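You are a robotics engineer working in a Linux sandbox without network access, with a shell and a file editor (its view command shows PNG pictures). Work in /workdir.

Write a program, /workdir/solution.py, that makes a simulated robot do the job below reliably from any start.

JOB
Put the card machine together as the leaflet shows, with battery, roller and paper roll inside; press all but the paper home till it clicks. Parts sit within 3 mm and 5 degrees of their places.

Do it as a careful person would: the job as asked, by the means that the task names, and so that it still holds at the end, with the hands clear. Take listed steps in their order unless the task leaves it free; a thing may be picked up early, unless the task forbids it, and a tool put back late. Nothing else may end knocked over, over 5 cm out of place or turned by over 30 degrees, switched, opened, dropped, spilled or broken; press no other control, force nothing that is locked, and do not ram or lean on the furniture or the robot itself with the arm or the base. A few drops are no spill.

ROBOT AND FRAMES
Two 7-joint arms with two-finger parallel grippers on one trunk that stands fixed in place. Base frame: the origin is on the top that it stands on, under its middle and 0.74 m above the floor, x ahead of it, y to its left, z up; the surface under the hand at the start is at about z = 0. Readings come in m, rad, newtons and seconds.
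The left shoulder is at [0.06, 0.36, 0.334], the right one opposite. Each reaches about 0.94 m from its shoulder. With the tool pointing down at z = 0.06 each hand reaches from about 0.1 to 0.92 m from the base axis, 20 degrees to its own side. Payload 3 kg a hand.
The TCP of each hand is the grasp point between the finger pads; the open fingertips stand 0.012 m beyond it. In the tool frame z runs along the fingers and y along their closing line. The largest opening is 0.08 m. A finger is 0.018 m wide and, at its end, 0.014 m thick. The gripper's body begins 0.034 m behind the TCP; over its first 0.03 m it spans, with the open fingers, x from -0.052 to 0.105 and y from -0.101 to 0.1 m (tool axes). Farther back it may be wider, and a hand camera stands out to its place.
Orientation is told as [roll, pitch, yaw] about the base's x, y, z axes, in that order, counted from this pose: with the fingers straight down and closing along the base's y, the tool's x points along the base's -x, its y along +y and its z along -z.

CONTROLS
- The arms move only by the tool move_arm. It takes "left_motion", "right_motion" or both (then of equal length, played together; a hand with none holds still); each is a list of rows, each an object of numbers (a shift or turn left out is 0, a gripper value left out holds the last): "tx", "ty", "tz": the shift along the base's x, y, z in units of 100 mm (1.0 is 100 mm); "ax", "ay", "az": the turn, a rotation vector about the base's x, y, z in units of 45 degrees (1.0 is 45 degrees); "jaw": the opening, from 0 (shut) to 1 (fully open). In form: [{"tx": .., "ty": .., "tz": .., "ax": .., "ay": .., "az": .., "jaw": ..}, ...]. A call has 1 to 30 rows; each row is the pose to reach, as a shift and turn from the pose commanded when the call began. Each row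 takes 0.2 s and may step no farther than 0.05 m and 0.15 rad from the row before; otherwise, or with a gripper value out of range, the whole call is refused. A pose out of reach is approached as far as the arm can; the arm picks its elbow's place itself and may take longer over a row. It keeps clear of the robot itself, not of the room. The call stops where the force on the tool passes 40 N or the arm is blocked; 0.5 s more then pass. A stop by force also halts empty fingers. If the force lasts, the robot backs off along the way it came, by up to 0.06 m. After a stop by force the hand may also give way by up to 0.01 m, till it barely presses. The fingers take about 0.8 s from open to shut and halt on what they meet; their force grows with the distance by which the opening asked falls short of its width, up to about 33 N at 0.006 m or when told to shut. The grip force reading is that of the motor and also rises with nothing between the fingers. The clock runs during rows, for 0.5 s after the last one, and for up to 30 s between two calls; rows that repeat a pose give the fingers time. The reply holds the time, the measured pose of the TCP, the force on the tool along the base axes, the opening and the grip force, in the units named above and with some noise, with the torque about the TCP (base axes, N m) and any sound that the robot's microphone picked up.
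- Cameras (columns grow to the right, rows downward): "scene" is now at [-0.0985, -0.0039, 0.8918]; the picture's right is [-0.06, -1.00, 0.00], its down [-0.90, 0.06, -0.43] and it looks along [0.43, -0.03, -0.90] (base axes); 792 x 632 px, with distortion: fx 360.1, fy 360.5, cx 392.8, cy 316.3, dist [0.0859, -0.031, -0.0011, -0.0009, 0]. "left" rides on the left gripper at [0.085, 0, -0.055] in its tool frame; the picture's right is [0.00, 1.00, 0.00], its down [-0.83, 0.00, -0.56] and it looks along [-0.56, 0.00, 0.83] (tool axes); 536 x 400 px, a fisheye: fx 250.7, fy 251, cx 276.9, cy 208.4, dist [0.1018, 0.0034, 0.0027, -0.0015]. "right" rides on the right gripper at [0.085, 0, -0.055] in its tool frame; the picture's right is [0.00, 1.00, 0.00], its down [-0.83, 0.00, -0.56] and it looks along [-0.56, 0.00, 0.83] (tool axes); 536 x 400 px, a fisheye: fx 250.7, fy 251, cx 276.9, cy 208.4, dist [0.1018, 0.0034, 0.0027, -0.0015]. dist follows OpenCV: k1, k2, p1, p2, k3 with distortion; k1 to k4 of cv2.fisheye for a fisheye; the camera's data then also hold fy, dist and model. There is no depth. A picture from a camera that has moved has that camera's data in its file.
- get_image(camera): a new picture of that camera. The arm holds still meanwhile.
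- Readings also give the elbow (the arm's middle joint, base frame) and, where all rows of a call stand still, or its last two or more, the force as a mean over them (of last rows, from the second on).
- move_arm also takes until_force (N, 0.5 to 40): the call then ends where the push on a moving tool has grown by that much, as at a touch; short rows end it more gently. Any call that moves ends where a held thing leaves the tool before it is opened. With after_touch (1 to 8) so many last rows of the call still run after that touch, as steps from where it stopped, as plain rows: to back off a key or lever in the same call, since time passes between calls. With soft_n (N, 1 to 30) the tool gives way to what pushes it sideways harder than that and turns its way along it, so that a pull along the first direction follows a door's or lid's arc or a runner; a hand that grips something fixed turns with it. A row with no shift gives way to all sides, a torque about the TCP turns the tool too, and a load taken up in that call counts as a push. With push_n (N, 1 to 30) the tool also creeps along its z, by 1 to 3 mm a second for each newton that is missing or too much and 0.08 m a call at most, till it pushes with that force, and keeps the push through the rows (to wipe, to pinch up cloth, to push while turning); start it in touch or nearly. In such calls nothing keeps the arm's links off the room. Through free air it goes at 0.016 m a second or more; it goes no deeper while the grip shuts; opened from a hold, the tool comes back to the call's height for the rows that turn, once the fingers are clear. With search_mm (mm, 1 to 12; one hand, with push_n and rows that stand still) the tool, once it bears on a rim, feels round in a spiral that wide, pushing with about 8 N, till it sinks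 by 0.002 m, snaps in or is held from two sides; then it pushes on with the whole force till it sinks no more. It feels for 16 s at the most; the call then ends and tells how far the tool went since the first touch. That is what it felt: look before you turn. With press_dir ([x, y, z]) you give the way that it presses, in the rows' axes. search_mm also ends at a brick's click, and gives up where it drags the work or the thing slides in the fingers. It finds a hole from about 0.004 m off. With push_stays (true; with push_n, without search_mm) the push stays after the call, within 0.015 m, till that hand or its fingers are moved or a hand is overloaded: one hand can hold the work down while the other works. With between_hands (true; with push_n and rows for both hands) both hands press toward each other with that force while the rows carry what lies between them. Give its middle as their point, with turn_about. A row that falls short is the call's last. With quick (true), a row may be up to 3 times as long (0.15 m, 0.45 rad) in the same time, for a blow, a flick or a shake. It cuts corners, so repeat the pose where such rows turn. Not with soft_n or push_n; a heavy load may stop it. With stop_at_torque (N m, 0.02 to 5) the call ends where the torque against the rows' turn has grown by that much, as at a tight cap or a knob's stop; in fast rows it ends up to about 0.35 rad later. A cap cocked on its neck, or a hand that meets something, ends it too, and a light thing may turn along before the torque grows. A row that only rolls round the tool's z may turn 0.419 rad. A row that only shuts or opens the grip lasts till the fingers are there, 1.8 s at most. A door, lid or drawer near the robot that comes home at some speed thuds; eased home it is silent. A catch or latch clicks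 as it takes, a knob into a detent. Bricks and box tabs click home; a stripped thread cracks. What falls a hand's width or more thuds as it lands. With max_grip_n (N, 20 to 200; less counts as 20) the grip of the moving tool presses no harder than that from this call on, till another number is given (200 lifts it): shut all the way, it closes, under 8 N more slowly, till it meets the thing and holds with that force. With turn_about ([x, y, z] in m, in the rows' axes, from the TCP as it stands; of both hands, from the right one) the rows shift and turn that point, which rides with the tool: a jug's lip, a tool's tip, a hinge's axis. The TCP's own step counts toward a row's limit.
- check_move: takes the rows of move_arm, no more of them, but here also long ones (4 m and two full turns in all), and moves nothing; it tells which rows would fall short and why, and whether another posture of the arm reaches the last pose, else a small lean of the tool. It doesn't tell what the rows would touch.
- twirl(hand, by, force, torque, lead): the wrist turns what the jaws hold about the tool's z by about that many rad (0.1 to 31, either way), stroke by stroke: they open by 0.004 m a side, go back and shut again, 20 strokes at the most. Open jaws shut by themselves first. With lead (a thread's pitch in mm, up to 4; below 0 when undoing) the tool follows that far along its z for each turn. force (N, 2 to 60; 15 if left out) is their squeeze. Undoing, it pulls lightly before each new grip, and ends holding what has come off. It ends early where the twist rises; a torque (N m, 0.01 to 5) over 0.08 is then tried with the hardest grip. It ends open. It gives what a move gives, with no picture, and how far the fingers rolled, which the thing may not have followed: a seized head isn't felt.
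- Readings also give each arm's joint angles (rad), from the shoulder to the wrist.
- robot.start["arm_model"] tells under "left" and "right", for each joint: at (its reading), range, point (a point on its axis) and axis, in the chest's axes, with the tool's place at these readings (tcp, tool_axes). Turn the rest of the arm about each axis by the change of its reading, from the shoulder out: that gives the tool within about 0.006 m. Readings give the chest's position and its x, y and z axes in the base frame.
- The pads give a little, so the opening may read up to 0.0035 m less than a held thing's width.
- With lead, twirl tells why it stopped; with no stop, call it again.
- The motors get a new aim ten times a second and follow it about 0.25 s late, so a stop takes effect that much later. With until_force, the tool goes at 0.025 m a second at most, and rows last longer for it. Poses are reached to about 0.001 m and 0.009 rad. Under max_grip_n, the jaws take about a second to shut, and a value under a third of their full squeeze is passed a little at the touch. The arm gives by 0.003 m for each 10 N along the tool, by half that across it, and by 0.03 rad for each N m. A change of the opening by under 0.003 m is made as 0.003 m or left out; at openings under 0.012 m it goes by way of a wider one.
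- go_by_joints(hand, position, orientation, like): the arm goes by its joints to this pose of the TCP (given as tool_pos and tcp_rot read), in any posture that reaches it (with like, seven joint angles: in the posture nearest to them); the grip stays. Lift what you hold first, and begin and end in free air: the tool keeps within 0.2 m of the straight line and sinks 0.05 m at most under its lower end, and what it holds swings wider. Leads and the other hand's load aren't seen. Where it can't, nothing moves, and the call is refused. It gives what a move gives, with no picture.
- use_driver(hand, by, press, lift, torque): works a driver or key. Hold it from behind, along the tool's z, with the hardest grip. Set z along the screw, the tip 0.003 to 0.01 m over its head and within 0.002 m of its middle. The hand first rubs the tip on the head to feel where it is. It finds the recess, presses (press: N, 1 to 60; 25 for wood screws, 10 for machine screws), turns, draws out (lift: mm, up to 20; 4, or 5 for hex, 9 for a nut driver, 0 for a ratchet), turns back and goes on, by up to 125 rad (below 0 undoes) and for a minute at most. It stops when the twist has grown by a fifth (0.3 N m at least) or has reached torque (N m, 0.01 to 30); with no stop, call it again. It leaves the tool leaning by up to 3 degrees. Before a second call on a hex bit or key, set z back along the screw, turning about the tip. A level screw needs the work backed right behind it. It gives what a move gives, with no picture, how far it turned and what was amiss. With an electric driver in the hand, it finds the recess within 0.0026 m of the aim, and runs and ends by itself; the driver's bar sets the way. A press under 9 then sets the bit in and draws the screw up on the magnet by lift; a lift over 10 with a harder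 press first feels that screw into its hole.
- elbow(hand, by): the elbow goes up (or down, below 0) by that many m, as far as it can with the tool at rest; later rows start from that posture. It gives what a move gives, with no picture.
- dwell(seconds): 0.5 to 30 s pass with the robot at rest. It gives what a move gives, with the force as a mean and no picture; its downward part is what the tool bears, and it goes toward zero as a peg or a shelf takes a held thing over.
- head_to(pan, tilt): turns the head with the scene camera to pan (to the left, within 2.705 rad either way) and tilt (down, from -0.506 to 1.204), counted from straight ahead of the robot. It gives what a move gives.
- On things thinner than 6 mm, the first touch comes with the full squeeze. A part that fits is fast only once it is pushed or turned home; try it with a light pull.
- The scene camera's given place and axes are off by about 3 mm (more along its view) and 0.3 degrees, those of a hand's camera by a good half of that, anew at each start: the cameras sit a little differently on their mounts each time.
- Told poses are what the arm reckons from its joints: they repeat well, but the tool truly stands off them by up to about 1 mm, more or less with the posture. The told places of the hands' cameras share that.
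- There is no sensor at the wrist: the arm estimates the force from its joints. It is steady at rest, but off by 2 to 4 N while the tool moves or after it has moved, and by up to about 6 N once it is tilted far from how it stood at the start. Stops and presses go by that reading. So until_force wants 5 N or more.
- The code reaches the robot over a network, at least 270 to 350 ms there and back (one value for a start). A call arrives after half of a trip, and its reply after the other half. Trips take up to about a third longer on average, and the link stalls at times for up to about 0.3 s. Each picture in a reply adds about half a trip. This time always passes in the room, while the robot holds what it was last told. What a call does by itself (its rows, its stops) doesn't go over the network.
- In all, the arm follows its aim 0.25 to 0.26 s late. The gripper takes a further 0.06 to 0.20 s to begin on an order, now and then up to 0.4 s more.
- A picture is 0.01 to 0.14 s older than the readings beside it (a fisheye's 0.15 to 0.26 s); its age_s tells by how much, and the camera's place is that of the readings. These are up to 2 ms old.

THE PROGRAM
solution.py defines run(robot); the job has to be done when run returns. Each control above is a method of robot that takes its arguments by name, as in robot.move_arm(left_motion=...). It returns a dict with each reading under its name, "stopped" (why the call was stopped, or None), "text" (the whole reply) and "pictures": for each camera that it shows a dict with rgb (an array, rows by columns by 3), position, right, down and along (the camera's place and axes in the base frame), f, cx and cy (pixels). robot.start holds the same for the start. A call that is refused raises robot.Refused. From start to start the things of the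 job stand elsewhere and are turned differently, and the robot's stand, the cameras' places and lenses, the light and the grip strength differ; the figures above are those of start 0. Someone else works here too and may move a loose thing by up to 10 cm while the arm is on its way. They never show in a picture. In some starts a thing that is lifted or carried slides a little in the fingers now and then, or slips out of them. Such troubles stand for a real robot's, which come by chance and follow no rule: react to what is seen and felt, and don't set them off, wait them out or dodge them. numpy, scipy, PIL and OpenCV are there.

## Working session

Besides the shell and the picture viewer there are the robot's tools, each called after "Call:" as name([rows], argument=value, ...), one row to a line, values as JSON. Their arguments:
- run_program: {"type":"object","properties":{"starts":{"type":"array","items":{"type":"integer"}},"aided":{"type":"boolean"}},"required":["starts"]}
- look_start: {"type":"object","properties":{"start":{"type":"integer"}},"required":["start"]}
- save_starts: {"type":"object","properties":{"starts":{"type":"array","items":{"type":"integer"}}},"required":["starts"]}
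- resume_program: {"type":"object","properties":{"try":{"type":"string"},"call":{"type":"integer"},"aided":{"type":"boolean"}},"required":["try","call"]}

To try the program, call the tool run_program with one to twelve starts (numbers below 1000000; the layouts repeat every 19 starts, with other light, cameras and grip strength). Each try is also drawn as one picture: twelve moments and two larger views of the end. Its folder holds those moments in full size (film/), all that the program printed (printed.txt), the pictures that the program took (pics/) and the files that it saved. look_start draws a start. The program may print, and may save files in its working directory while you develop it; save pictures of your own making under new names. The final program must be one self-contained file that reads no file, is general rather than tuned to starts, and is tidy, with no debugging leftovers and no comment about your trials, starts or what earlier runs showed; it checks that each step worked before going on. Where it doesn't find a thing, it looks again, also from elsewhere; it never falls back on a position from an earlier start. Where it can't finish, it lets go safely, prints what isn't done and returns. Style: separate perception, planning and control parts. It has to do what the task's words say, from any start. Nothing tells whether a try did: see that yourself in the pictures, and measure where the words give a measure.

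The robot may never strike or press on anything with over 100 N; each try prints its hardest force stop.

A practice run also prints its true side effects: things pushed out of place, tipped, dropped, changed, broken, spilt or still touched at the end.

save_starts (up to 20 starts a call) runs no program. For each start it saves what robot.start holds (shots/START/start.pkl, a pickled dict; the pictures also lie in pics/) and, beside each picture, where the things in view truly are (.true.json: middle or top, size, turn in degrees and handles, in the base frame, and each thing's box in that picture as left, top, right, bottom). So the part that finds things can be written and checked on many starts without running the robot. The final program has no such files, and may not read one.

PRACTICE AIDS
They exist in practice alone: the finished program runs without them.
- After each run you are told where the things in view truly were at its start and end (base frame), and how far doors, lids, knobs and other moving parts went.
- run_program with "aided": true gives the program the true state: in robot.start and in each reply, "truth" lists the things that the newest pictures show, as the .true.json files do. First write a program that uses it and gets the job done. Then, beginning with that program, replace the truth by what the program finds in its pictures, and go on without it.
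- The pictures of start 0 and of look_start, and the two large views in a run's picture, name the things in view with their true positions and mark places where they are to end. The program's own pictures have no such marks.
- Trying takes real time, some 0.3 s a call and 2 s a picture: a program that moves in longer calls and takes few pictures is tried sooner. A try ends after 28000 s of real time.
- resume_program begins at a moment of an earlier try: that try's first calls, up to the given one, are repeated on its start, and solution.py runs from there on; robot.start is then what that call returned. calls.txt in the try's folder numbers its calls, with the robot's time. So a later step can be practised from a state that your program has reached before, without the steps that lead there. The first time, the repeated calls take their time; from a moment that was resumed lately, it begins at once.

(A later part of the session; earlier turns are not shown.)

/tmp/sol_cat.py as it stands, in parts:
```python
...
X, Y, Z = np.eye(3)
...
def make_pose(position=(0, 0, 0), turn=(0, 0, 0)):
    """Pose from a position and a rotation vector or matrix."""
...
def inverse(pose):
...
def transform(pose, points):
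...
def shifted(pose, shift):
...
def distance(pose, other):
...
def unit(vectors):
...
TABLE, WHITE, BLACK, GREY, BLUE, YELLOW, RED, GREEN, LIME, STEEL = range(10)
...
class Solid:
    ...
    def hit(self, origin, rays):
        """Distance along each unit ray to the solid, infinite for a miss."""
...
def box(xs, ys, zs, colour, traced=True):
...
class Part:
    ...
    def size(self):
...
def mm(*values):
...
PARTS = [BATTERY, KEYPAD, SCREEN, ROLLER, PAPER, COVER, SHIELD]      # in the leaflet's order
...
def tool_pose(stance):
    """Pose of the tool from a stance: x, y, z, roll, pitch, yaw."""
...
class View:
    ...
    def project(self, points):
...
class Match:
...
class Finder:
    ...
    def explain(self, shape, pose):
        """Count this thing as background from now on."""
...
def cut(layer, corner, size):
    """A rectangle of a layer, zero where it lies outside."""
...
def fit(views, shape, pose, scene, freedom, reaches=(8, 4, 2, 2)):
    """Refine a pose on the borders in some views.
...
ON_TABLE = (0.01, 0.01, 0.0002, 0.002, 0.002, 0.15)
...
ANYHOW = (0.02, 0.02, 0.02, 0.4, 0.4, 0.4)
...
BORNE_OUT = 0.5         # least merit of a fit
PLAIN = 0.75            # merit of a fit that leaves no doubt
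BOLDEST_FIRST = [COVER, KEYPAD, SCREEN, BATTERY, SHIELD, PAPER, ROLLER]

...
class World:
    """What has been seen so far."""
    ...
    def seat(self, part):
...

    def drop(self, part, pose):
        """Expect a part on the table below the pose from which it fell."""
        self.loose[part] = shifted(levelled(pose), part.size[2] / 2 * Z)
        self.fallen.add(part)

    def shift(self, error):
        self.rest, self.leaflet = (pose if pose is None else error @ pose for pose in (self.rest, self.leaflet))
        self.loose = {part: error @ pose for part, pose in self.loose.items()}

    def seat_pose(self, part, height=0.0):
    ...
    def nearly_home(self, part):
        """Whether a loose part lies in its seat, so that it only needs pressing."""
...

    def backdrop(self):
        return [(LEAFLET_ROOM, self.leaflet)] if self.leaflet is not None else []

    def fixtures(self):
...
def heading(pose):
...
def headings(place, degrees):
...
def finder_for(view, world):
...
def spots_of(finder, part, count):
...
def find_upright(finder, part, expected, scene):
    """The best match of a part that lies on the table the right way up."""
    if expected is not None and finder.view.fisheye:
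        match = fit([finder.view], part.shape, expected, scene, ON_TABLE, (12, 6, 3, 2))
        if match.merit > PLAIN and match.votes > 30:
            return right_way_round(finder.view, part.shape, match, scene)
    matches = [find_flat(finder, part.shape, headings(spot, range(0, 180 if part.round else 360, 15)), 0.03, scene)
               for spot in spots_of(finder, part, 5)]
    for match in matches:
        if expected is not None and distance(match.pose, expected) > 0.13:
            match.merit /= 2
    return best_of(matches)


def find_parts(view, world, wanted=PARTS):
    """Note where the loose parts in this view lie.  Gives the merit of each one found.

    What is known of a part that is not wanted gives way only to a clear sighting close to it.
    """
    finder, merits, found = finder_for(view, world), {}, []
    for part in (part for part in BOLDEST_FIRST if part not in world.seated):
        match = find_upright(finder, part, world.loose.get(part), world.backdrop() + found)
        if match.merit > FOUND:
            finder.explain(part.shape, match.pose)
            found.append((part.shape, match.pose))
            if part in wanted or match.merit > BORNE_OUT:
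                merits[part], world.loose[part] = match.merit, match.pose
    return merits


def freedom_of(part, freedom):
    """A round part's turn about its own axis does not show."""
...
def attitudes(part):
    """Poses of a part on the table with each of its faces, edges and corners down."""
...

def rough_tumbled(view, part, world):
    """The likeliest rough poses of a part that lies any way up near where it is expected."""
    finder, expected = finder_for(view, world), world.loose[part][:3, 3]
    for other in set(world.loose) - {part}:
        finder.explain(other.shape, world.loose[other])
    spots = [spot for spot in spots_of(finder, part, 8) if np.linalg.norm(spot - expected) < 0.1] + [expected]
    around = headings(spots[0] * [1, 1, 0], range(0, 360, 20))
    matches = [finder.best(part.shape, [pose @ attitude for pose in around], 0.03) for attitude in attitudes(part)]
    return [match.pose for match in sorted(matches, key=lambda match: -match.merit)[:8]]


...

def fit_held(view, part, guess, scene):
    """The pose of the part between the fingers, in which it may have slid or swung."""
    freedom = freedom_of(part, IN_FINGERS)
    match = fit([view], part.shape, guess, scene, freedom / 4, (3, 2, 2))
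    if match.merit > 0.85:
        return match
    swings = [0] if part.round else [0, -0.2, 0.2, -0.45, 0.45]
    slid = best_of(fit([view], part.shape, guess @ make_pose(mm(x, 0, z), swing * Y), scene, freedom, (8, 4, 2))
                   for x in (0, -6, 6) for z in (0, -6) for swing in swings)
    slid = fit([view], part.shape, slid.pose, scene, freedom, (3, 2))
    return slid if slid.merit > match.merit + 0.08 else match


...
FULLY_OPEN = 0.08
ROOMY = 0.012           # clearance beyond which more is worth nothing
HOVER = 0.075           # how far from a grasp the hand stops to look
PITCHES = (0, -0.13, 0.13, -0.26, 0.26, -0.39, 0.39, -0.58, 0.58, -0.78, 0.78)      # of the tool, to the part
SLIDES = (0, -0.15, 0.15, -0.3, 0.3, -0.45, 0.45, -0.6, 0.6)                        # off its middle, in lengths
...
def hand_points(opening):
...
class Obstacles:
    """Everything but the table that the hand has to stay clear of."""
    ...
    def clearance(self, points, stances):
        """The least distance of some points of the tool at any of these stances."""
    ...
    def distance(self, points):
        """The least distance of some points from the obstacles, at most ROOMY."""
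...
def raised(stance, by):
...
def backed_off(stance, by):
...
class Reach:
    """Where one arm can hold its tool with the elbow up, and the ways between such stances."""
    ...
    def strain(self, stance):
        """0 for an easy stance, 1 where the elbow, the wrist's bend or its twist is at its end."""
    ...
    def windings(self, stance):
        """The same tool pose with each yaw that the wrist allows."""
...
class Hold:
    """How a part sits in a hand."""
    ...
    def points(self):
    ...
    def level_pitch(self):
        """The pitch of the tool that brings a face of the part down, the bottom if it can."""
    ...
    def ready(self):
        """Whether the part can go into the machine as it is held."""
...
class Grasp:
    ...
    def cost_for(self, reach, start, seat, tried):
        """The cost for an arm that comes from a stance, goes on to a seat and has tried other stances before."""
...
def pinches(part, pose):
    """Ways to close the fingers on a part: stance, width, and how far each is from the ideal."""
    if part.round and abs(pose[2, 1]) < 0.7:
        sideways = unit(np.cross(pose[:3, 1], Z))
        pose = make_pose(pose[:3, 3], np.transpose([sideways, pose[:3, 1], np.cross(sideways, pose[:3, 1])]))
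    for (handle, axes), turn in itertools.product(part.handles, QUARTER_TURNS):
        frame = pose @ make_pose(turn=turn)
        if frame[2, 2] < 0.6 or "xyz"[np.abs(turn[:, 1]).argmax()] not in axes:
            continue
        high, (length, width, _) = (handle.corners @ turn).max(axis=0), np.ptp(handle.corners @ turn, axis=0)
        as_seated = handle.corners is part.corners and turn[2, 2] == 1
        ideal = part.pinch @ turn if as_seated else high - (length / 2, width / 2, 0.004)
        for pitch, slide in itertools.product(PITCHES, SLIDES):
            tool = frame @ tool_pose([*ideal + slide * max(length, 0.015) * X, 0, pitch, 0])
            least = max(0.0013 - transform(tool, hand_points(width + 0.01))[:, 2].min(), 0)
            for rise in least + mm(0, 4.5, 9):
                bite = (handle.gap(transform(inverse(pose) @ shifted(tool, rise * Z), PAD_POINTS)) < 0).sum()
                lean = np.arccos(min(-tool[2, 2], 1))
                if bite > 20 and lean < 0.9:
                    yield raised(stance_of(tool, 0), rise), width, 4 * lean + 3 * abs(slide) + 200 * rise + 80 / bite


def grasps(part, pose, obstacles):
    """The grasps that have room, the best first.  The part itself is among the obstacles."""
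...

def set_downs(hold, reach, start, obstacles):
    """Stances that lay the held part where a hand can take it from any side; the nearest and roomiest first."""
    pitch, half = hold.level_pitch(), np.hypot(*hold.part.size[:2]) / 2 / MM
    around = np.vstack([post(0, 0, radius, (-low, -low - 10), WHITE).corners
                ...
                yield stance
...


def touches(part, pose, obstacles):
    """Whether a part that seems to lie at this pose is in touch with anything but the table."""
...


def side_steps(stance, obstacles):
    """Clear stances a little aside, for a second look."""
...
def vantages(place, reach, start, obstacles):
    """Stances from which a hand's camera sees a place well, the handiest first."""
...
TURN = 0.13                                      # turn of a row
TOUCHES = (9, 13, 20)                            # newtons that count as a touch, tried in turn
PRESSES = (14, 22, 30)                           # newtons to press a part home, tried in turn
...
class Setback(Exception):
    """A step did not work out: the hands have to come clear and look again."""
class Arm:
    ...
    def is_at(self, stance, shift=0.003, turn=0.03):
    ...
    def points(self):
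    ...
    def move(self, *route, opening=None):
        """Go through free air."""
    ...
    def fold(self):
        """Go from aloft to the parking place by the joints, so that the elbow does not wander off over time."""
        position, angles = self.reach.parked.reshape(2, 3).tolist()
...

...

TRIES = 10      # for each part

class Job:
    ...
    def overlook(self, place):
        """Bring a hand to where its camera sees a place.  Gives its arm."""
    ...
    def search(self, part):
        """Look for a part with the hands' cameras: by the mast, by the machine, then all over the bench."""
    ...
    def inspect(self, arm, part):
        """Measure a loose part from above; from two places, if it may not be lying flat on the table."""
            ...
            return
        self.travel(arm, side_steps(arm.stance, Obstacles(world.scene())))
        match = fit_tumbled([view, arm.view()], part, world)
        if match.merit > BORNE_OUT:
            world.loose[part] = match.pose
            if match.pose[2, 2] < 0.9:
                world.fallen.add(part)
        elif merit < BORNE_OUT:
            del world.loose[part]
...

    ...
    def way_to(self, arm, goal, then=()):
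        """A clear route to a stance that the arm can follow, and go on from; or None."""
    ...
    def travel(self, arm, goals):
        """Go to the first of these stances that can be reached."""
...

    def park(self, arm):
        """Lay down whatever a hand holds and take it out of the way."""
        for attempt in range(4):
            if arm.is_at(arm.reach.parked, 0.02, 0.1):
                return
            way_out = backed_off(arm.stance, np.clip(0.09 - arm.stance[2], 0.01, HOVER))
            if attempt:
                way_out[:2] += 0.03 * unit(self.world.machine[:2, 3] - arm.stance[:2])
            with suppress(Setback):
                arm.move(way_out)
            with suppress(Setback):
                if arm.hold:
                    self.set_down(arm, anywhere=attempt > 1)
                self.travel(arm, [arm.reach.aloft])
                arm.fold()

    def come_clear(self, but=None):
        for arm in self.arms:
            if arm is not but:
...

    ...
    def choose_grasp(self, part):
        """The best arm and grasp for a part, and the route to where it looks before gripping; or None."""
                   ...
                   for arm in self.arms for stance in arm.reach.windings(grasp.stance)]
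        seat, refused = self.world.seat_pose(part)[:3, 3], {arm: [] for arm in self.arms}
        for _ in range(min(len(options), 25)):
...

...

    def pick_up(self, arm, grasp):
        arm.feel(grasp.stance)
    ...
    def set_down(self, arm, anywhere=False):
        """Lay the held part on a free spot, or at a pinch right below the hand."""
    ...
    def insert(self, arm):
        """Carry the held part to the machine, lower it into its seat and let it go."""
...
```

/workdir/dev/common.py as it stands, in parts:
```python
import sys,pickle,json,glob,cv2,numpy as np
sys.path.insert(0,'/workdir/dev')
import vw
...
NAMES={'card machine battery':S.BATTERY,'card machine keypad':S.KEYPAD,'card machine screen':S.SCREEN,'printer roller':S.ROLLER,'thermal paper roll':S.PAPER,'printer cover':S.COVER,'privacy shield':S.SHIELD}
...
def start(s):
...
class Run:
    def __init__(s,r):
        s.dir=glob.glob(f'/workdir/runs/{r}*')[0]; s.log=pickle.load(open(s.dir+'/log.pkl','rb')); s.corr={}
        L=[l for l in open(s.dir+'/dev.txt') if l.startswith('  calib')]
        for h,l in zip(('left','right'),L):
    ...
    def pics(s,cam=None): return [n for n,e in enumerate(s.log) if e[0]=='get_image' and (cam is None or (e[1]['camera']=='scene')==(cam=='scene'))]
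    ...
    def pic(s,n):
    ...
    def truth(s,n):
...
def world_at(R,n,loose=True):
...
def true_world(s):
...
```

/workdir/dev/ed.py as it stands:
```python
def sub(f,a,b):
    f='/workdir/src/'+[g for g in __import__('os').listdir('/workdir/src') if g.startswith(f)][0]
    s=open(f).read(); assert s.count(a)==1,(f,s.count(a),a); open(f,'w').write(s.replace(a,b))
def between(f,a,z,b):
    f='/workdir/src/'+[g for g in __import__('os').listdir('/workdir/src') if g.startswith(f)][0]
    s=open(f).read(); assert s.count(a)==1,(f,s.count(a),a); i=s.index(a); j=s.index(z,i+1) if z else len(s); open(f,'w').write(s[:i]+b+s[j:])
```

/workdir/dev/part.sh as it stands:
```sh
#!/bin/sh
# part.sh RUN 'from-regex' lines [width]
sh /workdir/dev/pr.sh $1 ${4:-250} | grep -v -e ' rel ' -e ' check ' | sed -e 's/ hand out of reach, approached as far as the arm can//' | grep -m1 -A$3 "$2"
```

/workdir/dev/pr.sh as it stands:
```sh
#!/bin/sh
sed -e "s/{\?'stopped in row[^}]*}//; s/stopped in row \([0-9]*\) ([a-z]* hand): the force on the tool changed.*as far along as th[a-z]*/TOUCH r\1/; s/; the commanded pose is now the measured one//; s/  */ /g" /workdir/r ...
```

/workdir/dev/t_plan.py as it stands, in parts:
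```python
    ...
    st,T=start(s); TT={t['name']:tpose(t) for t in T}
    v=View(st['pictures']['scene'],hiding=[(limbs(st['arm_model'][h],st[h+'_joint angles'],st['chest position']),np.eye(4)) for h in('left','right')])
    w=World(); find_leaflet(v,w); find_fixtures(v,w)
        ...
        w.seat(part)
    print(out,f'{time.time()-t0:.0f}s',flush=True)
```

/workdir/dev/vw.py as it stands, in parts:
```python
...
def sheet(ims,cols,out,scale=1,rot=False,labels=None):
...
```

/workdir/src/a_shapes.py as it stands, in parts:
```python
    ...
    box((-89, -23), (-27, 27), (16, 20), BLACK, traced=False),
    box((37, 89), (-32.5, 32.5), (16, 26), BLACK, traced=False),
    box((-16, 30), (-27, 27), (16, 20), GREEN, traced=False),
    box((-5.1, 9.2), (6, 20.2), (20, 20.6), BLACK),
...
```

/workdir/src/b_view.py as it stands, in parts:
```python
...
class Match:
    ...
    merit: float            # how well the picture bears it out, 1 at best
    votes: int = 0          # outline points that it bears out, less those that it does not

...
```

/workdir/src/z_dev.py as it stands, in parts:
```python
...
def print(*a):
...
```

View /workdir/v/a.png

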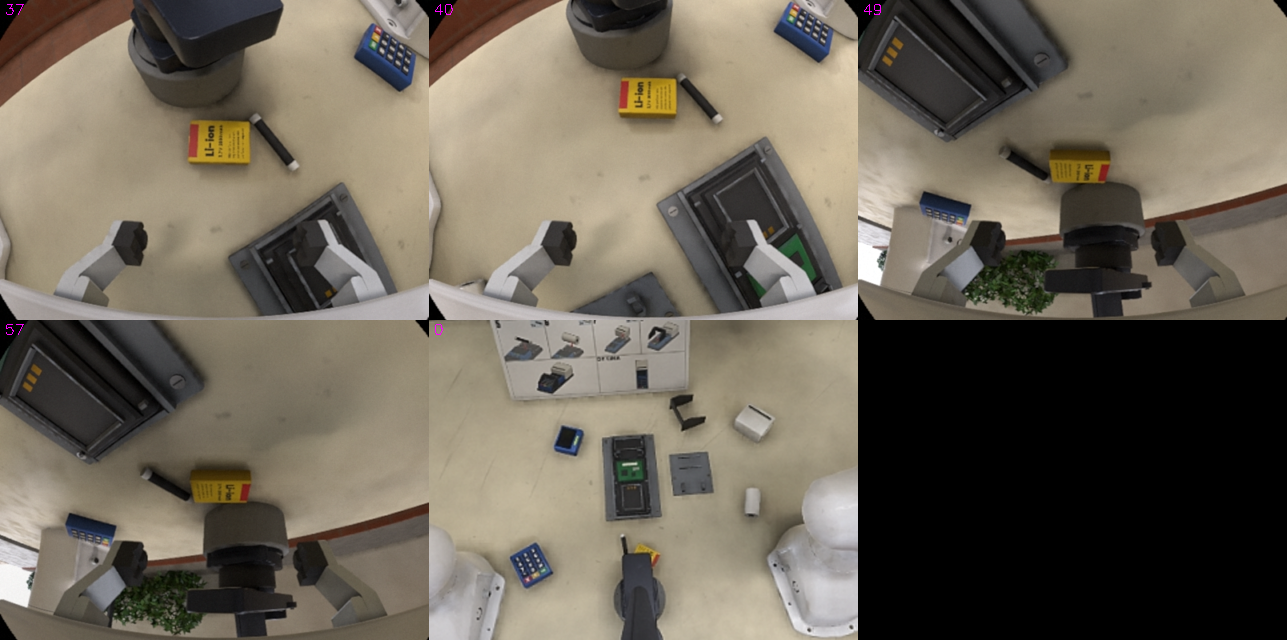

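```bash
cd /workdir/dev && cat > /tmp/e8.py <<'EOF'
import sys; sys.path.insert(0,'/workdir/dev')
from ed import *
# perception
between('c','    def drop(self, part, pose):','    def shift(','''    def ground(self, place):
        """The point of the table or a fixture right below a place."""
        fall = min(solid.hit(transform(inverse(pose), place), -Z[None])[0]
                   for shape, pose in self.fixtures() for solid in shape)
        return place - min(fall, place[2]) * Z

    def drop(self, part, pose):
        """Expect a part below the pose from which it fell."""
        self.loose[part] = make_pose(self.ground(pose[:3, 3]) + part.size[2] / 2 * Z, heading(pose) * Z)
        self.fallen.add(part)

''')
between('c','def rough_tumbled(','def fit_held(','''def rolled_upright(part, pose):
    """The same pose, but for a lying cylinder with its own z on top."""
    if not part.round or abs(pose[2, 1]) > 0.7:
        return pose
    sideways = unit(np.cross(pose[:3, 1], Z))
    return make_pose(pose[:3, 3], np.transpose([sideways, pose[:3, 1], np.cross(sideways, pose[:3, 1])]))


def rough_tumbled(view, part, world, ground):
    """Likely rough poses of a part that lies any way up: on some ground, or else where its colour stands out."""
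    finder, expected = finder_for(view, world), world.loose[part][:3, 3]
    for other in set(world.loose) - {part}:
        finder.explain(other.shape, world.loose[other])
    if ground is None:
        near = (spot for spot in spots_of(finder, part, 8) if np.linalg.norm(spot - expected) < 0.15)
        ground = next(near, expected) * [1, 1, 0]
    around = headings(ground, range(0, 360, 20))
    matches = [finder.best(part.shape, [pose @ attitude for pose in around], 0.035) for attitude in attitudes(part)]
    return [match.pose for match in sorted(matches, key=lambda match: -match.merit)[:8]]


def fit_laid_flat(views, part, pose, scene):
    """Fit the nearest pose in which a part lies flat on the table."""
    turn = rolled_upright(part, pose)[:3, :3]
    upward = np.abs(turn[2]) == np.abs(turn[2]).max()
    turn = Rotation.align_vectors([Z], [turn @ (upward * turn[2])])[0].as_matrix() @ turn
    flat = make_pose([*pose[:2, 3], -(part.corners @ turn[2]).min()], turn)
    freedom = [*np.where(upward, ON_TABLE[2], ON_TABLE[0]), *np.where(upward, ON_TABLE[5], ON_TABLE[3])]
    return fit(views, part.shape, flat, scene, freedom, (6, 3, 2))


def fit_any_way_up(views, part, world, ground):
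    """Matches of a part that lies flat or leans on something, but sinks into nothing."""
    freedom, scene, starts = freedom_of(part, ANYHOW), world.scene(part), []
    supports = Obstacles(scene)
    for view in views:
        for rough in [world.loose[part]] + rough_tumbled(view, part, world, ground):
            sight = rough[:3, 3] - view.eye
            for rise in np.arange(0, 0.065, 0.012):
                starts.append(shifted(rough, sight * rise / sight[2]))
                if not touches(part, starts[-1], supports):
                    break
    matches = sorted((fit(views, part.shape, start, [], freedom, (12, 6, 3)) for start in starts),
                     key=lambda match: -match.votes)
    flips = [0 * X] if part.round else np.pi * np.array([0 * X, X, Y, Z])
    for rough, flip in itertools.product(matches[:4], flips):
        free = fit(views, part.shape, rough.pose @ make_pose(turn=flip), scene, freedom, (5, 3, 2))
        for match in (replace(free, votes=int(0.85 * free.votes)), fit_laid_flat(views, part, free.pose, scene)):
            corners = transform(match.pose, part.corners)
            if min(corners[:, 2].min(), supports.distance(corners)) > -0.004:
                yield match


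def fit_tumbled(views, part, world):
    """The pose of a part that may lie any way up, also on the machine, from views at different places."""
    best = Match(world.loose[part], 0.0, FEW_VOTES)
    tops = [world.ground(transform(world.machine, mm(x, 0, 100))) for x in (5, -55, 62)]
    for ground in [None] + [top for top in tops if np.linalg.norm(top - best.pose[:3, 3]) < 0.12]:
        best = max([best, *fit_any_way_up(views, part, world, ground)], key=lambda match: match.votes)
        if best.merit > PLAIN:
            break
    return best


''')
sub('c','''BOLDEST_FIRST =''','''FEW_VOTES = 30          # outline points that may agree by mere chance
BOLDEST_FIRST =''')
sub('c','match.merit > PLAIN and match.votes > 30','match.merit > PLAIN and match.votes > FEW_VOTES')
# planning
sub('d','''    if part.round and abs(pose[2, 1]) < 0.7:
        sideways = unit(np.cross(pose[:3, 1], Z))
        pose = make_pose(pose[:3, 3], np.transpose([sideways, pose[:3, 1], np.cross(sideways, pose[:3, 1])]))
''','''    pose = rolled_upright(part, pose)
''')
between('d','PITCHES = ','QUARTER','''PITCHES = 0.132 * np.arange(-6, 7)      # of the tool, to the part
SLIDES = 0.15 * np.arange(-4, 5)        # off its middle, in lengths
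''')
between('d','def set_downs(','def touches(','''def better_holds(part, pose):
    """The few best grasps of a part on a bare table."""
    options = [Grasp(stance, min(width + 0.018, FULLY_OPEN), Hold(part, inverse(tool_pose(stance)) @ pose, width), cost)
               for stance, width, cost in pinches(part, pose)]
    return sorted(options, key=lambda grasp: grasp.cost + grasp.hold.cost())[:2]


def set_downs(hold, reach, start, obstacles):
    """Stances that lay the held part on the table, first those after which the hand can take a better hold."""
    def is_easy(points, stance):
        way = [stance, raised(stance, 0.03), backed_off(stance, HOVER)]
        return max(map(reach.strain, way)) < 0.4 and obstacles.clearance(points, way) >= ROOMY

    def placed(stance, x, y, yaw):
        return np.array([*transform(make_pose((x, y, 0), yaw * Z), stance[:3]), *stance[3:] + yaw * Z])

    level = np.array([0, 0, 0, 0, hold.level_pitch(), 0])
    held = tool_pose(level) @ hold.pose
    level[2] = max(-transform(held, hold.part.corners)[:, 2].min(),
                   0.001 - transform(tool_pose(level), hand_points(hold.width))[:, 2].min())
    sequels = better_holds(hold.part, shifted(held, -transform(held, hold.part.corners)[:, 2].min() * Z))
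    places = itertools.product(np.arange(0.18, 0.52, 0.04), np.arange(-0.4, 0.42, 0.04), np.arange(-4.5, 4.6, 0.5))
    cramped = []
    for place in sorted(places, key=lambda place: np.linalg.norm((place - start[[0, 1, 5]]) * (1, 1, 0.08))):
        if is_easy(hold.points(), placed(level, *place)):
            if any(is_easy(hand_points(grasp.opening), stance)
                   for grasp in sequels for stance in reach.windings(placed(grasp.stance, *place))):
                yield placed(level, *place)
            else:
                cramped.append(placed(level, *place))
    yield from cramped


''')
# job
sub('e','TOUCHES = (9, 13, 20)        ','TOUCHES = (9, 13, 20, 25, 25)')
sub('e','TRIES = 10 ','TRIES = 12 ')
sub('e','''        self.travel(arm, side_steps(arm.stance, Obstacles(world.scene())))
''','''        obstacles = Obstacles(world.scene())
        self.travel(arm, itertools.chain(side_steps(arm.stance, obstacles),
                                         vantages(pose[:2, 3], arm.reach, arm.stance, obstacles)))
''')
between('e','    def park(self, arm):','    def come_clear','''    def park(self, arm):
        """Lay down whatever a hand holds and take it out of the way."""
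        for attempt in range(5):
            if arm.is_at(arm.reach.parked, 0.02, 0.1):
                return
            way_out = backed_off(arm.stance, np.clip(0.09 - arm.stance[2], 0.01, HOVER))
            if attempt:
                way_out[:3] += [*0.03 * unit(self.world.machine[:2, 3] - arm.stance[:2]), 0.04]
            with suppress(Setback):
                arm.move(way_out)
            with suppress(Setback):
                if arm.hold:
                    self.set_down(arm, anywhere=attempt > 1)
                if attempt < 3 or arm.stance[2] < 0.18:
                    self.travel(arm, [arm.reach.aloft])
                arm.fold()

''')
sub('e','"""Go from aloft to the parking place by the joints, so that the elbow does not wander off over time."""','"""Go from high up to the parking place by the joints, which also undoes a strained posture."""')
between('e','        seat, refused = self.world','    def pick_up(','''        seat = self.world.seat_pose(part)[:3, 3]
        for _ in range(min(len(options), 25)):
            costs = [grasp.cost_for(arm.reach, arm.stance, seat, arm.tried) for arm, grasp in options]
            arm, grasp = options.pop(np.argmin(costs))
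            self.come_clear(but=arm)
            route = self.way_to(arm, grasp.hover, [grasp.stance, grasp.hover])
            if route:
                self.last_choice = arm, grasp.stance
                return arm, grasp, route
            arm.tried.append(grasp.stance)
        return None

    def approach(self, part):
        """Measure a part and bring a hand over it.  Gives the arm and its grasp; no grasp if it lies in its seat."""
        if part not in self.world.loose:
            self.search(part)
        for looks in itertools.count():
            arm, grasp, route = self.choose_grasp(part) or (None, None, None)
            if grasp is None and looks:
                raise Setback("no hand can get at it")
            if grasp is None:
                arm = self.overlook(self.world.loose[part][:2, 3])
            elif looks > 1 or (looks and arm.is_at(grasp.hover, 0.09, 0.6)):
                arm.move(*route, opening=grasp.opening)
                return arm, grasp
            else:
                arm.move(*route, opening=FULLY_OPEN)
            self.inspect(arm, part)
            if self.world.nearly_home(part):
                return arm, None

''')
EOF
python /tmp/e8.py; cat t_tumble.py; cat > t_tumble.py <<'EOF'
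from common import *
from sol import *
import re,time
# replay every tumbled fit of some runs:  t_tumble.py RUN[:maxcount] ...
INV={p:n for n,p in NAMES.items()}
for a in sys.argv[1:]:
    r,_,mx=a.partition(':'); R=Run(r); done=0; k=0; exp=None
    for l in open(R.dir+'/dev.txt'):
        if l.endswith('is in.\n'): done+=1
        m=re.search(r'grasp .*?\[(.*?)\]',l)
        if m: exp=np.array(m.group(1).split(),float)
        m=re.search(r'#(\d+) tumbled \[(.*?)\] (.*?) \((.*)\)',l)
        if not m: continue
        k+=1
        if mx and k>int(mx): break
        n=int(m.group(1)); part=PARTS[done]; n0=[p for p in R.pics('hand') if p<n][-1]
        w0=world_at(R,n); w=World(w0.machine,w0.rest,w0.leaflet,{p:x for p,x in w0.loose.items() if PARTS.index(p)>done})
        for p in PARTS[:done]: w.seat(p)
        T=R.truth(n)[INV[part]]
        e=exp[:2]/1e3 if np.linalg.norm(exp[:2]/1e3-T['centre'][:2])<.15 else np.add(T['centre'][:2],(.04,.03))
        w.drop(part,make_pose([*e,.1],np.radians(exp[5])*Z)); t0=time.time()
        f=fit_tumbled([R.view(n0),R.view(n)],part,w)
        err=(f.pose[:3,3]-T['centre'])*1e3; old=np.array(m.group(2).split(),float)[:3]-np.array(T['centre'])*1e3
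        print(r[9:],n,part.name[:9],'err',err.round(1),'tilt',round(np.degrees(np.arccos(min(f.pose[2,2],1)))),T['tilt'],round(f.merit,2),f.votes,'| old',round(np.linalg.norm(old),1),m.group(3),f'{time.time()-t0:.0f}s',flush=True)
EOF
export OMP_NUM_THREADS=1 OPENBLAS_NUM_THREADS=1; (timeout 560 python t_tumble.py 013_start42:5 013_start49:5 013_start45:5 > /tmp/a.txt 2>&1 &); timeout 560 python t_tumble.py 013_start47:4 013_start48:4 013_start43:7 > /tmp/b.txt 2>&1; sleep 20; cat /tmp/a.txt /tmp/b.txt
```

```text
from common import *
import time
# t_tumble.py RUN part n1 n2
R=Run(sys.argv[1]); nm=[k for k in NAMES if sys.argv[2] in k][0]; p=NAMES[nm]; N=list(map(int,sys.argv[3:]))
V=[R.view(n) for n in N]; w=world_at(R,N[-1]); t=R.truth(N[-1])[nm]; print(t['centre'],t['yaw'],t['tilt'])
if p in w.seated: w.seated.remove(p)
w.drop(p,S.make_pose(np.array(t['centre'])+[.015,.02,0],S.Z))
t0=time.time(); m=S.fit_tumbled(V,p,w); print(six(m.pose),'tilt',np.degrees(np.arccos(m.pose[2,2])),m.merit,m.votes,round(time.time()-t0))
vw.sheet([wire(R.pic(n)[1]['rgb'],v.project,[(p.shape,m.pose)]) for n,v in zip(N,V)],3,'../v/a.png')
42 55 battery err [ 0.2 -0.4 -0.3] tilt 2 0 0.98 224 | old 0.5 tilt 2 0.98 264 6s
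42 76 battery err [-1.   0.6 -0.5] tilt 16 15 0.99 267 | old 1.3 tilt 16 0.99 315 8s
42 195 roller err [-0.6  0.6  0.4] tilt 0 150 0.87 56 | old 78.7 tilt 1 0.66 18 3s
42 207 roller err [-0.3  0.4  0.4] tilt 1 150 0.96 61 | old 80.2 tilt 1 0.6 18 3s
42 219 roller err [-0.4  0.6  0.8] tilt 1 150 0.95 59 | old 82.9 tilt 1 0.54 8 4s
49 40 battery err [-0.2  0.3 -0. ] tilt 0 0 0.82 143 | old 3.6 tilt 21 0.77 115 8s
49 177 screen err [-1.2  0.6  0.1] tilt 180 180 0.95 195 | old 1.7 tilt 179 0.98 207 8s
49 188 screen err [-0.4 -0.6  0.1] tilt 180 180 0.97 246 | old 0.9 tilt 179 0.96 243 13s
49 210 screen err [ 22.9  27.8 -37.9] tilt 180 90 0.97 181 | old 51.7 tilt 177 0.99 190 11s
49 217 screen err [ 22.3  28.3 -37.9] tilt 180 90 0.99 258 | old 52.4 tilt 179 0.99 257 16s
45 41 battery err [ 0.1  0.4 -0.7] tilt 2 0 0.95 187 | old 0.9 tilt 2 0.94 214 8s
45 108 keypad err [-0.4  0.5 -0.9] tilt 0 0 0.92 907 | old 1.3 tilt 0 0.91 884 27s
45 171 roller err [ 0.1 -0.4 -3.5] tilt 0 7 0.9 142 | old 1.3 tilt 7 0.93 163 2s
45 206 roller err [ 40.   30.  -20.4] tilt 0 112 0.0 30 | old 31.8 tilt 85 0.58 13 5s
45 213 roller err [ 28.3  22.5 -20.4] tilt 0 112 0.0 30 | old 0.6 tilt 11 0.95 70 5s
47 58 battery err [-0.7 -0.4 -0.8] tilt 178 180 0.95 157 | old 1.2 tilt 178 0.95 185 5s
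47 65 battery err [-1.3 -0.5 -1.5] tilt 178 180 1.0 153 | old 2.0 tilt 178 1.0 181 6s
47 89 battery err [-0.6  0.8 -0. ] tilt 90 90 0.88 144 | old 2.0 tilt 91 0.92 150 6s
47 111 battery err [-0.9  1.3 -0. ] tilt 0 0 0.91 198 | old 1.5 tilt 0 0.93 216 7s
48 59 battery err [ 1.  -0.3  0.1] tilt 2 0 0.97 221 | old 1.0 tilt 2 0.97 258 9s
48 149 screen err [ 0.1 -1.   0.1] tilt 0 0 0.99 557 | old 0.9 tilt 1 0.99 551 14s
48 203 roller err [ 0.2 -1.1 -0.5] tilt 0 98 0.73 86 | old 1.3 tilt 0 0.73 83 4s
43 60 battery err [-0.2 -0.1 -0.2] tilt 19 20 0.86 165 | old 0.3 tilt 20 0.86 197 10s
43 66 battery err [-0.2 -0.   0.2] tilt 20 20 1.0 224 | old 0.3 tilt 20 1.0 264 7s
43 176 roller err [40.  30.   0.5] tilt 0 0 0.0 30 | old 437.2 tilt 27 0.0 0 1s
43 236 paper rol err [-0.1  0.   0. ] tilt 0 16 0.98 235 | old 0.5 tilt 0 0.98 237 2s
43 312 privacy s err [ 0.8  0.3 -0.9] tilt 152 152 0.94 319 | old 1.2 tilt 152 0.94 376 15s
43 342 privacy s err [-0.2  0.2  0. ] tilt 90 90 0.97 392 | old 0.7 tilt 90 0.96 384 13s
43 366 privacy s err [ 0.  -0.5 -0. ] tilt 90 90 0.94 371 | old 0.6 tilt 90 0.95 376 9s
```

```bash
cd /workdir/dev && sh part.sh 013_start45 'roller: DRILL' 14 150; python - <<'EOF'
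from common import *
from sol import *
R=Run('013_start49'); ims=[]
P=R.pics('hand'); 
for n in P[:2]:
    v=R.view(n); w=world_at(R,n); c=v.project(transform(w.machine,mm(62,0,20))).astype(int); im=R.pic(n)[1]['rgb']
    ims.append(cv2.resize(cut(im,c-(90,70),(140,180)),None,fx=4,fy=4,interpolation=cv2.INTER_CUBIC))
R=Run('013_start45')
for n in (206,213):
    v=R.view(n); w=world_at(R,n); c=v.project(transform(w.machine,mm(62,0,20))).astype(int); im=R.pic(n)[1]['rgb']
    ims.append(cv2.resize(cut(im,c-(90,70),(140,180)),None,fx=4,fy=4,interpolation=cv2.INTER_CUBIC))
ims=[(255*(i/255.)**.6).astype(np.uint8) for i in ims]
vw.sheet(ims,2,'../v/a.png',scale=.85)
EOF
```

```text
The roller: DRILL.
 #199 found cov:0.69@156,-62,-169 pri:0.74@137,-184,41 pap:0.92@351,186,29
 #199 no grasp
 #203 found pap:0.82@351,186,27
 #206 tumbled [394.7 88.7 31.2 84.8 -6.3 -69.8] tilt 85 0.58 13 ([0.369, 0.07, 0.03], -10.0, 112)
 #207 grasp roller right [397.28 92.53 55.77 8.1 39.25 205.4 ] open 0.027 cost 8.6 legs 3 ([0.369, 0.07, 0.03], -10.0, 112)
 #210 found pap:0.89@351,186,27
 #213 tumbled [369.3 69.6 30.4 11. -0. -10. ] tilt 11 0.95 70 ([0.369, 0.07, 0.03], -10.0, 112)
 #214 grasp roller right [373.84 95.62 31.46 -0. -25.88 80.05] open 0.015 cost 10.7 legs 3 ([0.369, 0.07, 0.03], -10.0, 112)
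 #217 found pap:0.94@351,185,27
 #220 tumbled [369.1 69. 29.4 9.7 0.9 -10.2] tilt 10 0.95 86 ([0.369, 0.07, 0.03], -10.0, 112)
 #221 grasp roller right [373.79 94.98 29.86 0. -24.6 79.68] open 0.015 cost 11.4 legs 3 ([0.369, 0.07, 0.03], -10.0, 112)
 #226 hold [-24.9 1.12 10.89 -14.89 0.75 -90.59] 0.86
 #237 found cov:0.63@156,-63,-169 pri:0.78@137,-184,42 pap:0.92@351,186,29 rol:0.55@465,182,166
 #238 grasp roller left [465.13 182.01 14.5 -0. 0. -13.76] open 0.076 cost 2.2 legs 3 ([0.465, 0.18, 0.005], -9.0, 179)
```

View /workdir/v/a.png

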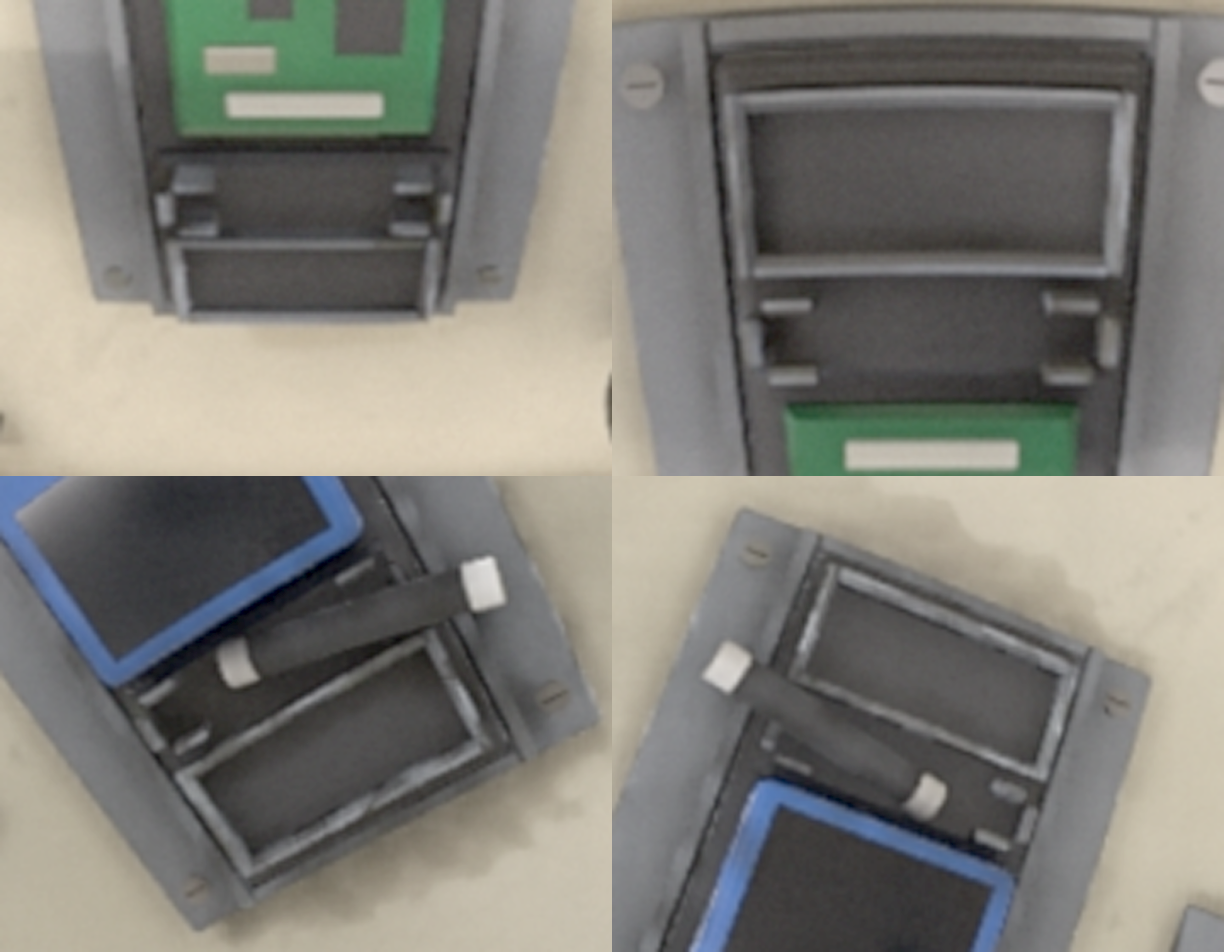

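```bash
cd /workdir/dev && cat > /tmp/e9.py <<'EOF'
import sys; sys.path.insert(0,'/workdir/dev')
from ed import *
sub('a','''    box((37, 89), (-32.5, 32.5), (16, 26), BLACK, traced=False),
''','''    box((37, 55), (-32.5, 32.5), (16, 20), BLACK, traced=False),
    box((37, 55), (-32.5, -21), (20, 26), BLACK, traced=False),
    box((37, 55), (21, 32.5), (20, 26), BLACK, traced=False),
    box((55, 89), (-32.5, 32.5), (16, 26), BLACK, traced=False),
''')
sub('c','''        for match in (replace(free, votes=int(0.85 * free.votes)), fit_laid_flat(views, part, free.pose, scene)):
            corners = transform(match.pose, part.corners)
            if min(corners[:, 2].min(), supports.distance(corners)) > -0.004:
                yield match
''','''        flat = fit_laid_flat(views, part, free.pose, scene)
        flat.votes *= 1.2           # it is the likelier one, and has less freedom to suit the pictures
        for match, slack in ((free, 0.004), (flat, 0.0015)):
            corners = transform(match.pose, part.corners)
            if min(corners[:, 2].min(), supports.distance(corners)) > -slack:
                yield match
''')
sub('b','votes: int = 0          #','votes: float = 0        #')
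EOF
python /tmp/e9.py; export OMP_NUM_THREADS=1 OPENBLAS_NUM_THREADS=1; sed -i 's/round(f.merit,2),f.votes,/round(f.merit,2),round(f.votes),/' t_tumble.py; (timeout 560 python t_tumble.py 013_start45:9 013_start39:12 > /tmp/a.txt 2>&1 &); timeout 560 python t_tumble.py 013_start51:12  > /tmp/b.txt 2>&1; sleep 60; cat /tmp/a.txt /tmp/b.txt
```

```text
45 41 battery err [ 0.1  0.4 -0.7] tilt 2 0 0.95 220 | old 0.9 tilt 2 0.94 214 7s
45 108 keypad err [-0.4  0.5 -0.9] tilt 0 0 0.92 1088 | old 1.3 tilt 0 0.91 884 23s
45 171 roller err [ 0.1 -0.6 -1.1] tilt 7 7 0.93 163 | old 1.3 tilt 7 0.93 163 2s
45 206 roller err [ 0.  -0.1 -0.4] tilt 10 112 0.94 68 | old 31.8 tilt 85 0.58 13 3s
45 213 roller err [ 0.3 -0.4  0.4] tilt 11 112 0.95 70 | old 0.6 tilt 11 0.95 70 2s
45 220 roller err [ 0.1 -1.  -0.6] tilt 10 112 0.87 80 | old 1.2 tilt 10 0.95 86 3s
45 243 roller err [-0.5  0.4 -0.5] tilt 0 179 0.94 208 | old 0.9 tilt 0 0.94 174 2s
45 291 paper rol err [-0.9 -0.6  0. ] tilt 0 87 0.95 250 | old 1.2 tilt 0 0.96 210 2s
45 339 printer c err [-0.1  0.1  0. ] tilt 0 0 0.9 456 | old 0.5 tilt 1 0.91 392 15s
39 88 keypad err [ 0.  -0.6  0. ] tilt 173 173 0.99 261 | old 112.9 tilt 88 0.18 -151 22s
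39 220 keypad err [-0.7  0.4  0.8] tilt 173 173 0.97 284 | old 1.1 tilt 173 0.97 284 28s
39 227 keypad err [-0.2 -0.6  0.5] tilt 172 173 1.0 294 | old 0.8 tilt 172 1.0 294 22s
39 251 keypad err [-1.3  0.3  0.7] tilt 179 180 1.0 328 | old 1.4 tilt 179 1.0 328 24s
39 257 keypad err [-0.6  0.5  1.2] tilt 179 180 1.0 307 | old 1.4 tilt 179 1.0 307 25s
39 284 keypad err [-0.8 -0.2 -0. ] tilt 90 90 0.85 356 | old 1.8 tilt 93 0.77 200 15s
51 59 battery err [-0.1  0.7 -0.8] tilt 90 90 0.87 142 | old 1.1 tilt 90 0.87 142 8s
51 70 battery err [-0.5  0.7 -0.6] tilt 89 90 0.89 147 | old 1.0 tilt 89 0.89 145 7s
51 81 battery err [-0.3 -0.3 -1.4] tilt 90 90 0.98 195 | old 1.5 tilt 90 0.98 195 8s
51 107 battery err [-0.3 -0.2 -0. ] tilt 0 0 0.91 272 | old 0.6 tilt 2 0.99 271 9s
51 156 keypad err [-0.7  0.   0.1] tilt 23 23 0.88 496 | old 0.7 tilt 23 0.88 494 22s
51 163 keypad err [ 0.  -0.1  0.1] tilt 23 23 0.9 805 | old 0.1 tilt 23 0.9 803 27s
51 320 printer c err [0.6 0.2 0.6] tilt 164 164 0.96 361 | old 0.9 tilt 164 0.96 361 17s
51 326 printer c err [0.3 0.4 0.1] tilt 165 164 0.94 305 | old 0.5 tilt 165 0.94 305 20s
51 364 printer c err [-0.4 -0.1 -0.5] tilt 90 90 0.93 384 | old 0.8 tilt 90 0.67 127 11s
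51 370 printer c err [ -0.5  -0.2 -16. ] tilt 0 90 0.0 30 | old 0.5 tilt 90 0.91 372 14s
51 394 printer c err [ 0.1  0.2 -0. ] tilt 0 0 0.96 500 | old 0.2 tilt 0 0.96 416 17s
```

```bash
cd /workdir/dev && cat > /tmp/e10.py <<'EOF'
import sys; sys.path.insert(0,'/workdir/dev')
from ed import *
sub('c','''    def backdrop(self):''','''    def tipped(self, part):
        """Whether a loose part is known not to lie the right way up."""
        return part in self.loose and rolled_upright(part, self.loose[part])[2, 2] < 0.9

    def backdrop(self):''')
sub('c','if part in wanted or match.merit > BORNE_OUT:','if (part in wanted or match.merit > BORNE_OUT) and not world.tipped(part):')
sub('c','"""Note where the loose parts in this view lie.','"""Note where the upright loose parts in this view lie.')
sub('e','''            world.loose[part] = match.pose
            if match.pose[2, 2] < 0.9:
                world.fallen.add(part)
''','''            world.loose[part] = match.pose
''')
EOF
python /tmp/e10.py; cat > t_flip.py <<'EOF'
from common import *
from sol import *
import time
# plan the whole uprighting of a part that lies on its back or stands on end
rng=np.random.default_rng(int(sys.argv[1]))
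for s in map(int,sys.argv[1:]):
    st,w=true_world(s); R={h:Reach(st['arm_model'][h],st['chest position']) for h in('left','right')}
    for part in PARTS:
        if rng.random()<.45:
            p=w.loose[part]@make_pose(turn=X*(np.pi/2 if part.round else np.pi)); p[2,3]-=transform(p,part.corners)[:,2].min(); w.loose[part]=p; out=''; t0=time.time()
            for k in range(6):
                O=[(h,replace(g,stance=x)) for g in grasps(part,w.loose[part],Obstacles(w.scene())) for h in R for x in R[h].windings(g.stance)]
                if not O: out+=' NONE'; break
                h,g=min(O,key=lambda o:o[1].cost_for(R[o[0]],R[o[0]].parked,w.seat_pose(part)[:3,3],[]))
                out+=f' {h[0]}{g.cost:.0f}/s{R[h].strain(g.stance):.1f}'
                if g.hold.ready(): break
                t1=time.time(); d=next(set_downs(g.hold,R[h],backed_off(g.stance,.045),Obstacles(w.scene(part))),None)
                if d is None: out+=' NOSPOT'; break
                out+=f'>({d[0]:.2f},{d[1]:.2f},{time.time()-t1:.0f}s)'; p=tool_pose(d)@g.hold.pose; dz=transform(p,part.corners)[:,2].min(); p[2,3]-=dz; w.loose[part]=p
                if dz>.001: out+=f'drop{dz*1e3:.0f}'
            print(s,part.name[:9],out,f'{time.time()-t0:.0f}s',flush=True)
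        w.seat(part)
EOF
export OMP_NUM_THREADS=1 OPENBLAS_NUM_THREADS=1; (timeout 570 python t_plan.py > /tmp/a.txt 2>&1 &); timeout 560 python t_flip.py 0 3 5 7 8 11 12 14 16 > /tmp/b.txt 2>&1; cat /tmp/b.txt; tr -d '\n' < /tmp/a.txt | sed 's/  */ /g; s/s\([0-9]\)/s\n\1/g' | grep ' c[0-9]' | cut -c1-330
```

```text
0 keypad  l28/s0.0>(0.34,0.24,2s)drop16 l8/s0.1>(0.34,0.20,1s)drop35 l1/s0.0 26s
0 screen  l29/s0.0>(0.46,0.04,1s)drop25 l8/s0.0>(0.42,0.08,1s)drop35 l1/s0.0 21s
0 roller  l9/s0.0>(0.38,0.08,0s)drop43 l2/s0.0 3s
3 paper rol  r9/s0.0>(0.42,0.04,1s)drop32 r1/s0.0 9s
3 privacy s  r28/s0.0>(0.34,-0.40,1s)drop16 r8/s0.3>(0.42,-0.36,1s)drop24 l2/s0.0 30s
5 keypad  l28/s0.1>(0.34,0.20,1s)drop16 l8/s0.0>(0.38,0.20,1s)drop35 r1/s0.0 17s
5 paper rol  l9/s0.0>(0.38,-0.12,0s)drop32 r1/s0.0 7s
5 printer c  r28/s0.0>(0.38,-0.36,1s)drop10 r8/s0.0>(0.42,-0.32,0s)drop26 r1/s0.0 14s
5 privacy s  r28/s0.0>(0.34,-0.20,2s)drop16 r8/s0.0>(0.34,-0.16,1s)drop24 r1/s0.0 39s
7 battery  l30/s0.0>(0.38,0.36,1s)drop28 l8/s0.0>(0.42,0.32,0s)drop40 l1/s0.0 10s
7 paper rol  l9/s0.0>(0.38,0.20,0s)drop32 l1/s0.0 6s
8 roller  r9/s0.0>(0.34,0.20,1s)drop43 r2/s0.0 4s
8 paper rol  l9/s0.0>(0.18,-0.12,1s)drop32 l1/s0.0 7s
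11 battery  l36/s0.0>(0.34,0.24,2s)drop11 l8/s0.0>(0.38,0.24,1s)drop40 l2/s0.0 13s
11 paper rol  l9/s0.0>(0.18,-0.16,2s)drop32 l1/s0.0 8s
11 privacy s  r28/s0.0>(0.38,-0.16,1s)drop16 r8/s0.0>(0.38,-0.16,1s)drop24 r1/s0.0 42s
12 keypad  r30/s0.0>(0.38,-0.16,2s) r8/s0.0>(0.38,-0.20,1s)drop35 r1/s0.1 15s
12 screen  l28/s0.0>(0.30,0.12,1s)drop20 l8/s0.2>(0.34,0.16,1s)drop35 r1/s0.0 14s
12 paper rol  NONE 2s
12 privacy s  r28/s0.1>(0.26,0.16,3s)drop16 r10/s0.0>(0.18,0.12,1s)drop10 r1/s0.0 42s
14 screen  l28/s0.0>(0.42,0.12,1s)drop20 l8/s0.0>(0.42,0.12,1s)drop35 l1/s0.2 13s
14 paper rol  l29/s0.0>(0.18,-0.00,0s) l9/s0.0>(0.26,0.04,0s)drop32 l1/s0.0 7s
14 printer c  r28/s0.0>(0.46,-0.32,1s)drop17 r8/s0.0>(0.46,-0.28,1s)drop26 r1/s0.0 19s
14 privacy s  l29/s0.0>(0.42,-0.36,4s) r26/s0.0>(0.42,-0.36,1s) r8/s0.0>(0.42,-0.40,1s)drop24 r1/s0.0 49s
16 screen  l28/s0.0>(0.38,0.16,0s)drop20 l8/s0.0>(0.38,0.16,0s)drop35 l1/s0.0 12s
16 roller  r9/s0.0>(0.46,-0.24,0s)drop43 r2/s0.0 2s
16 paper rol  r10/s0.6>(0.42,-0.20,1s)drop30 r1/s0.0 7s
16 printer c  l29/s0.0>(0.42,0.12,1s)drop10 l8/s0.0>(0.34,0.12,1s)drop26 l1/s0.0 18s
16 privacy s  r28/s0.0>(0.38,-0.36,5s)drop16 r8/s0.0>(0.42,-0.36,1s)drop24 r1/s0.2 33sgrep: (standard input): binary file matches
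```

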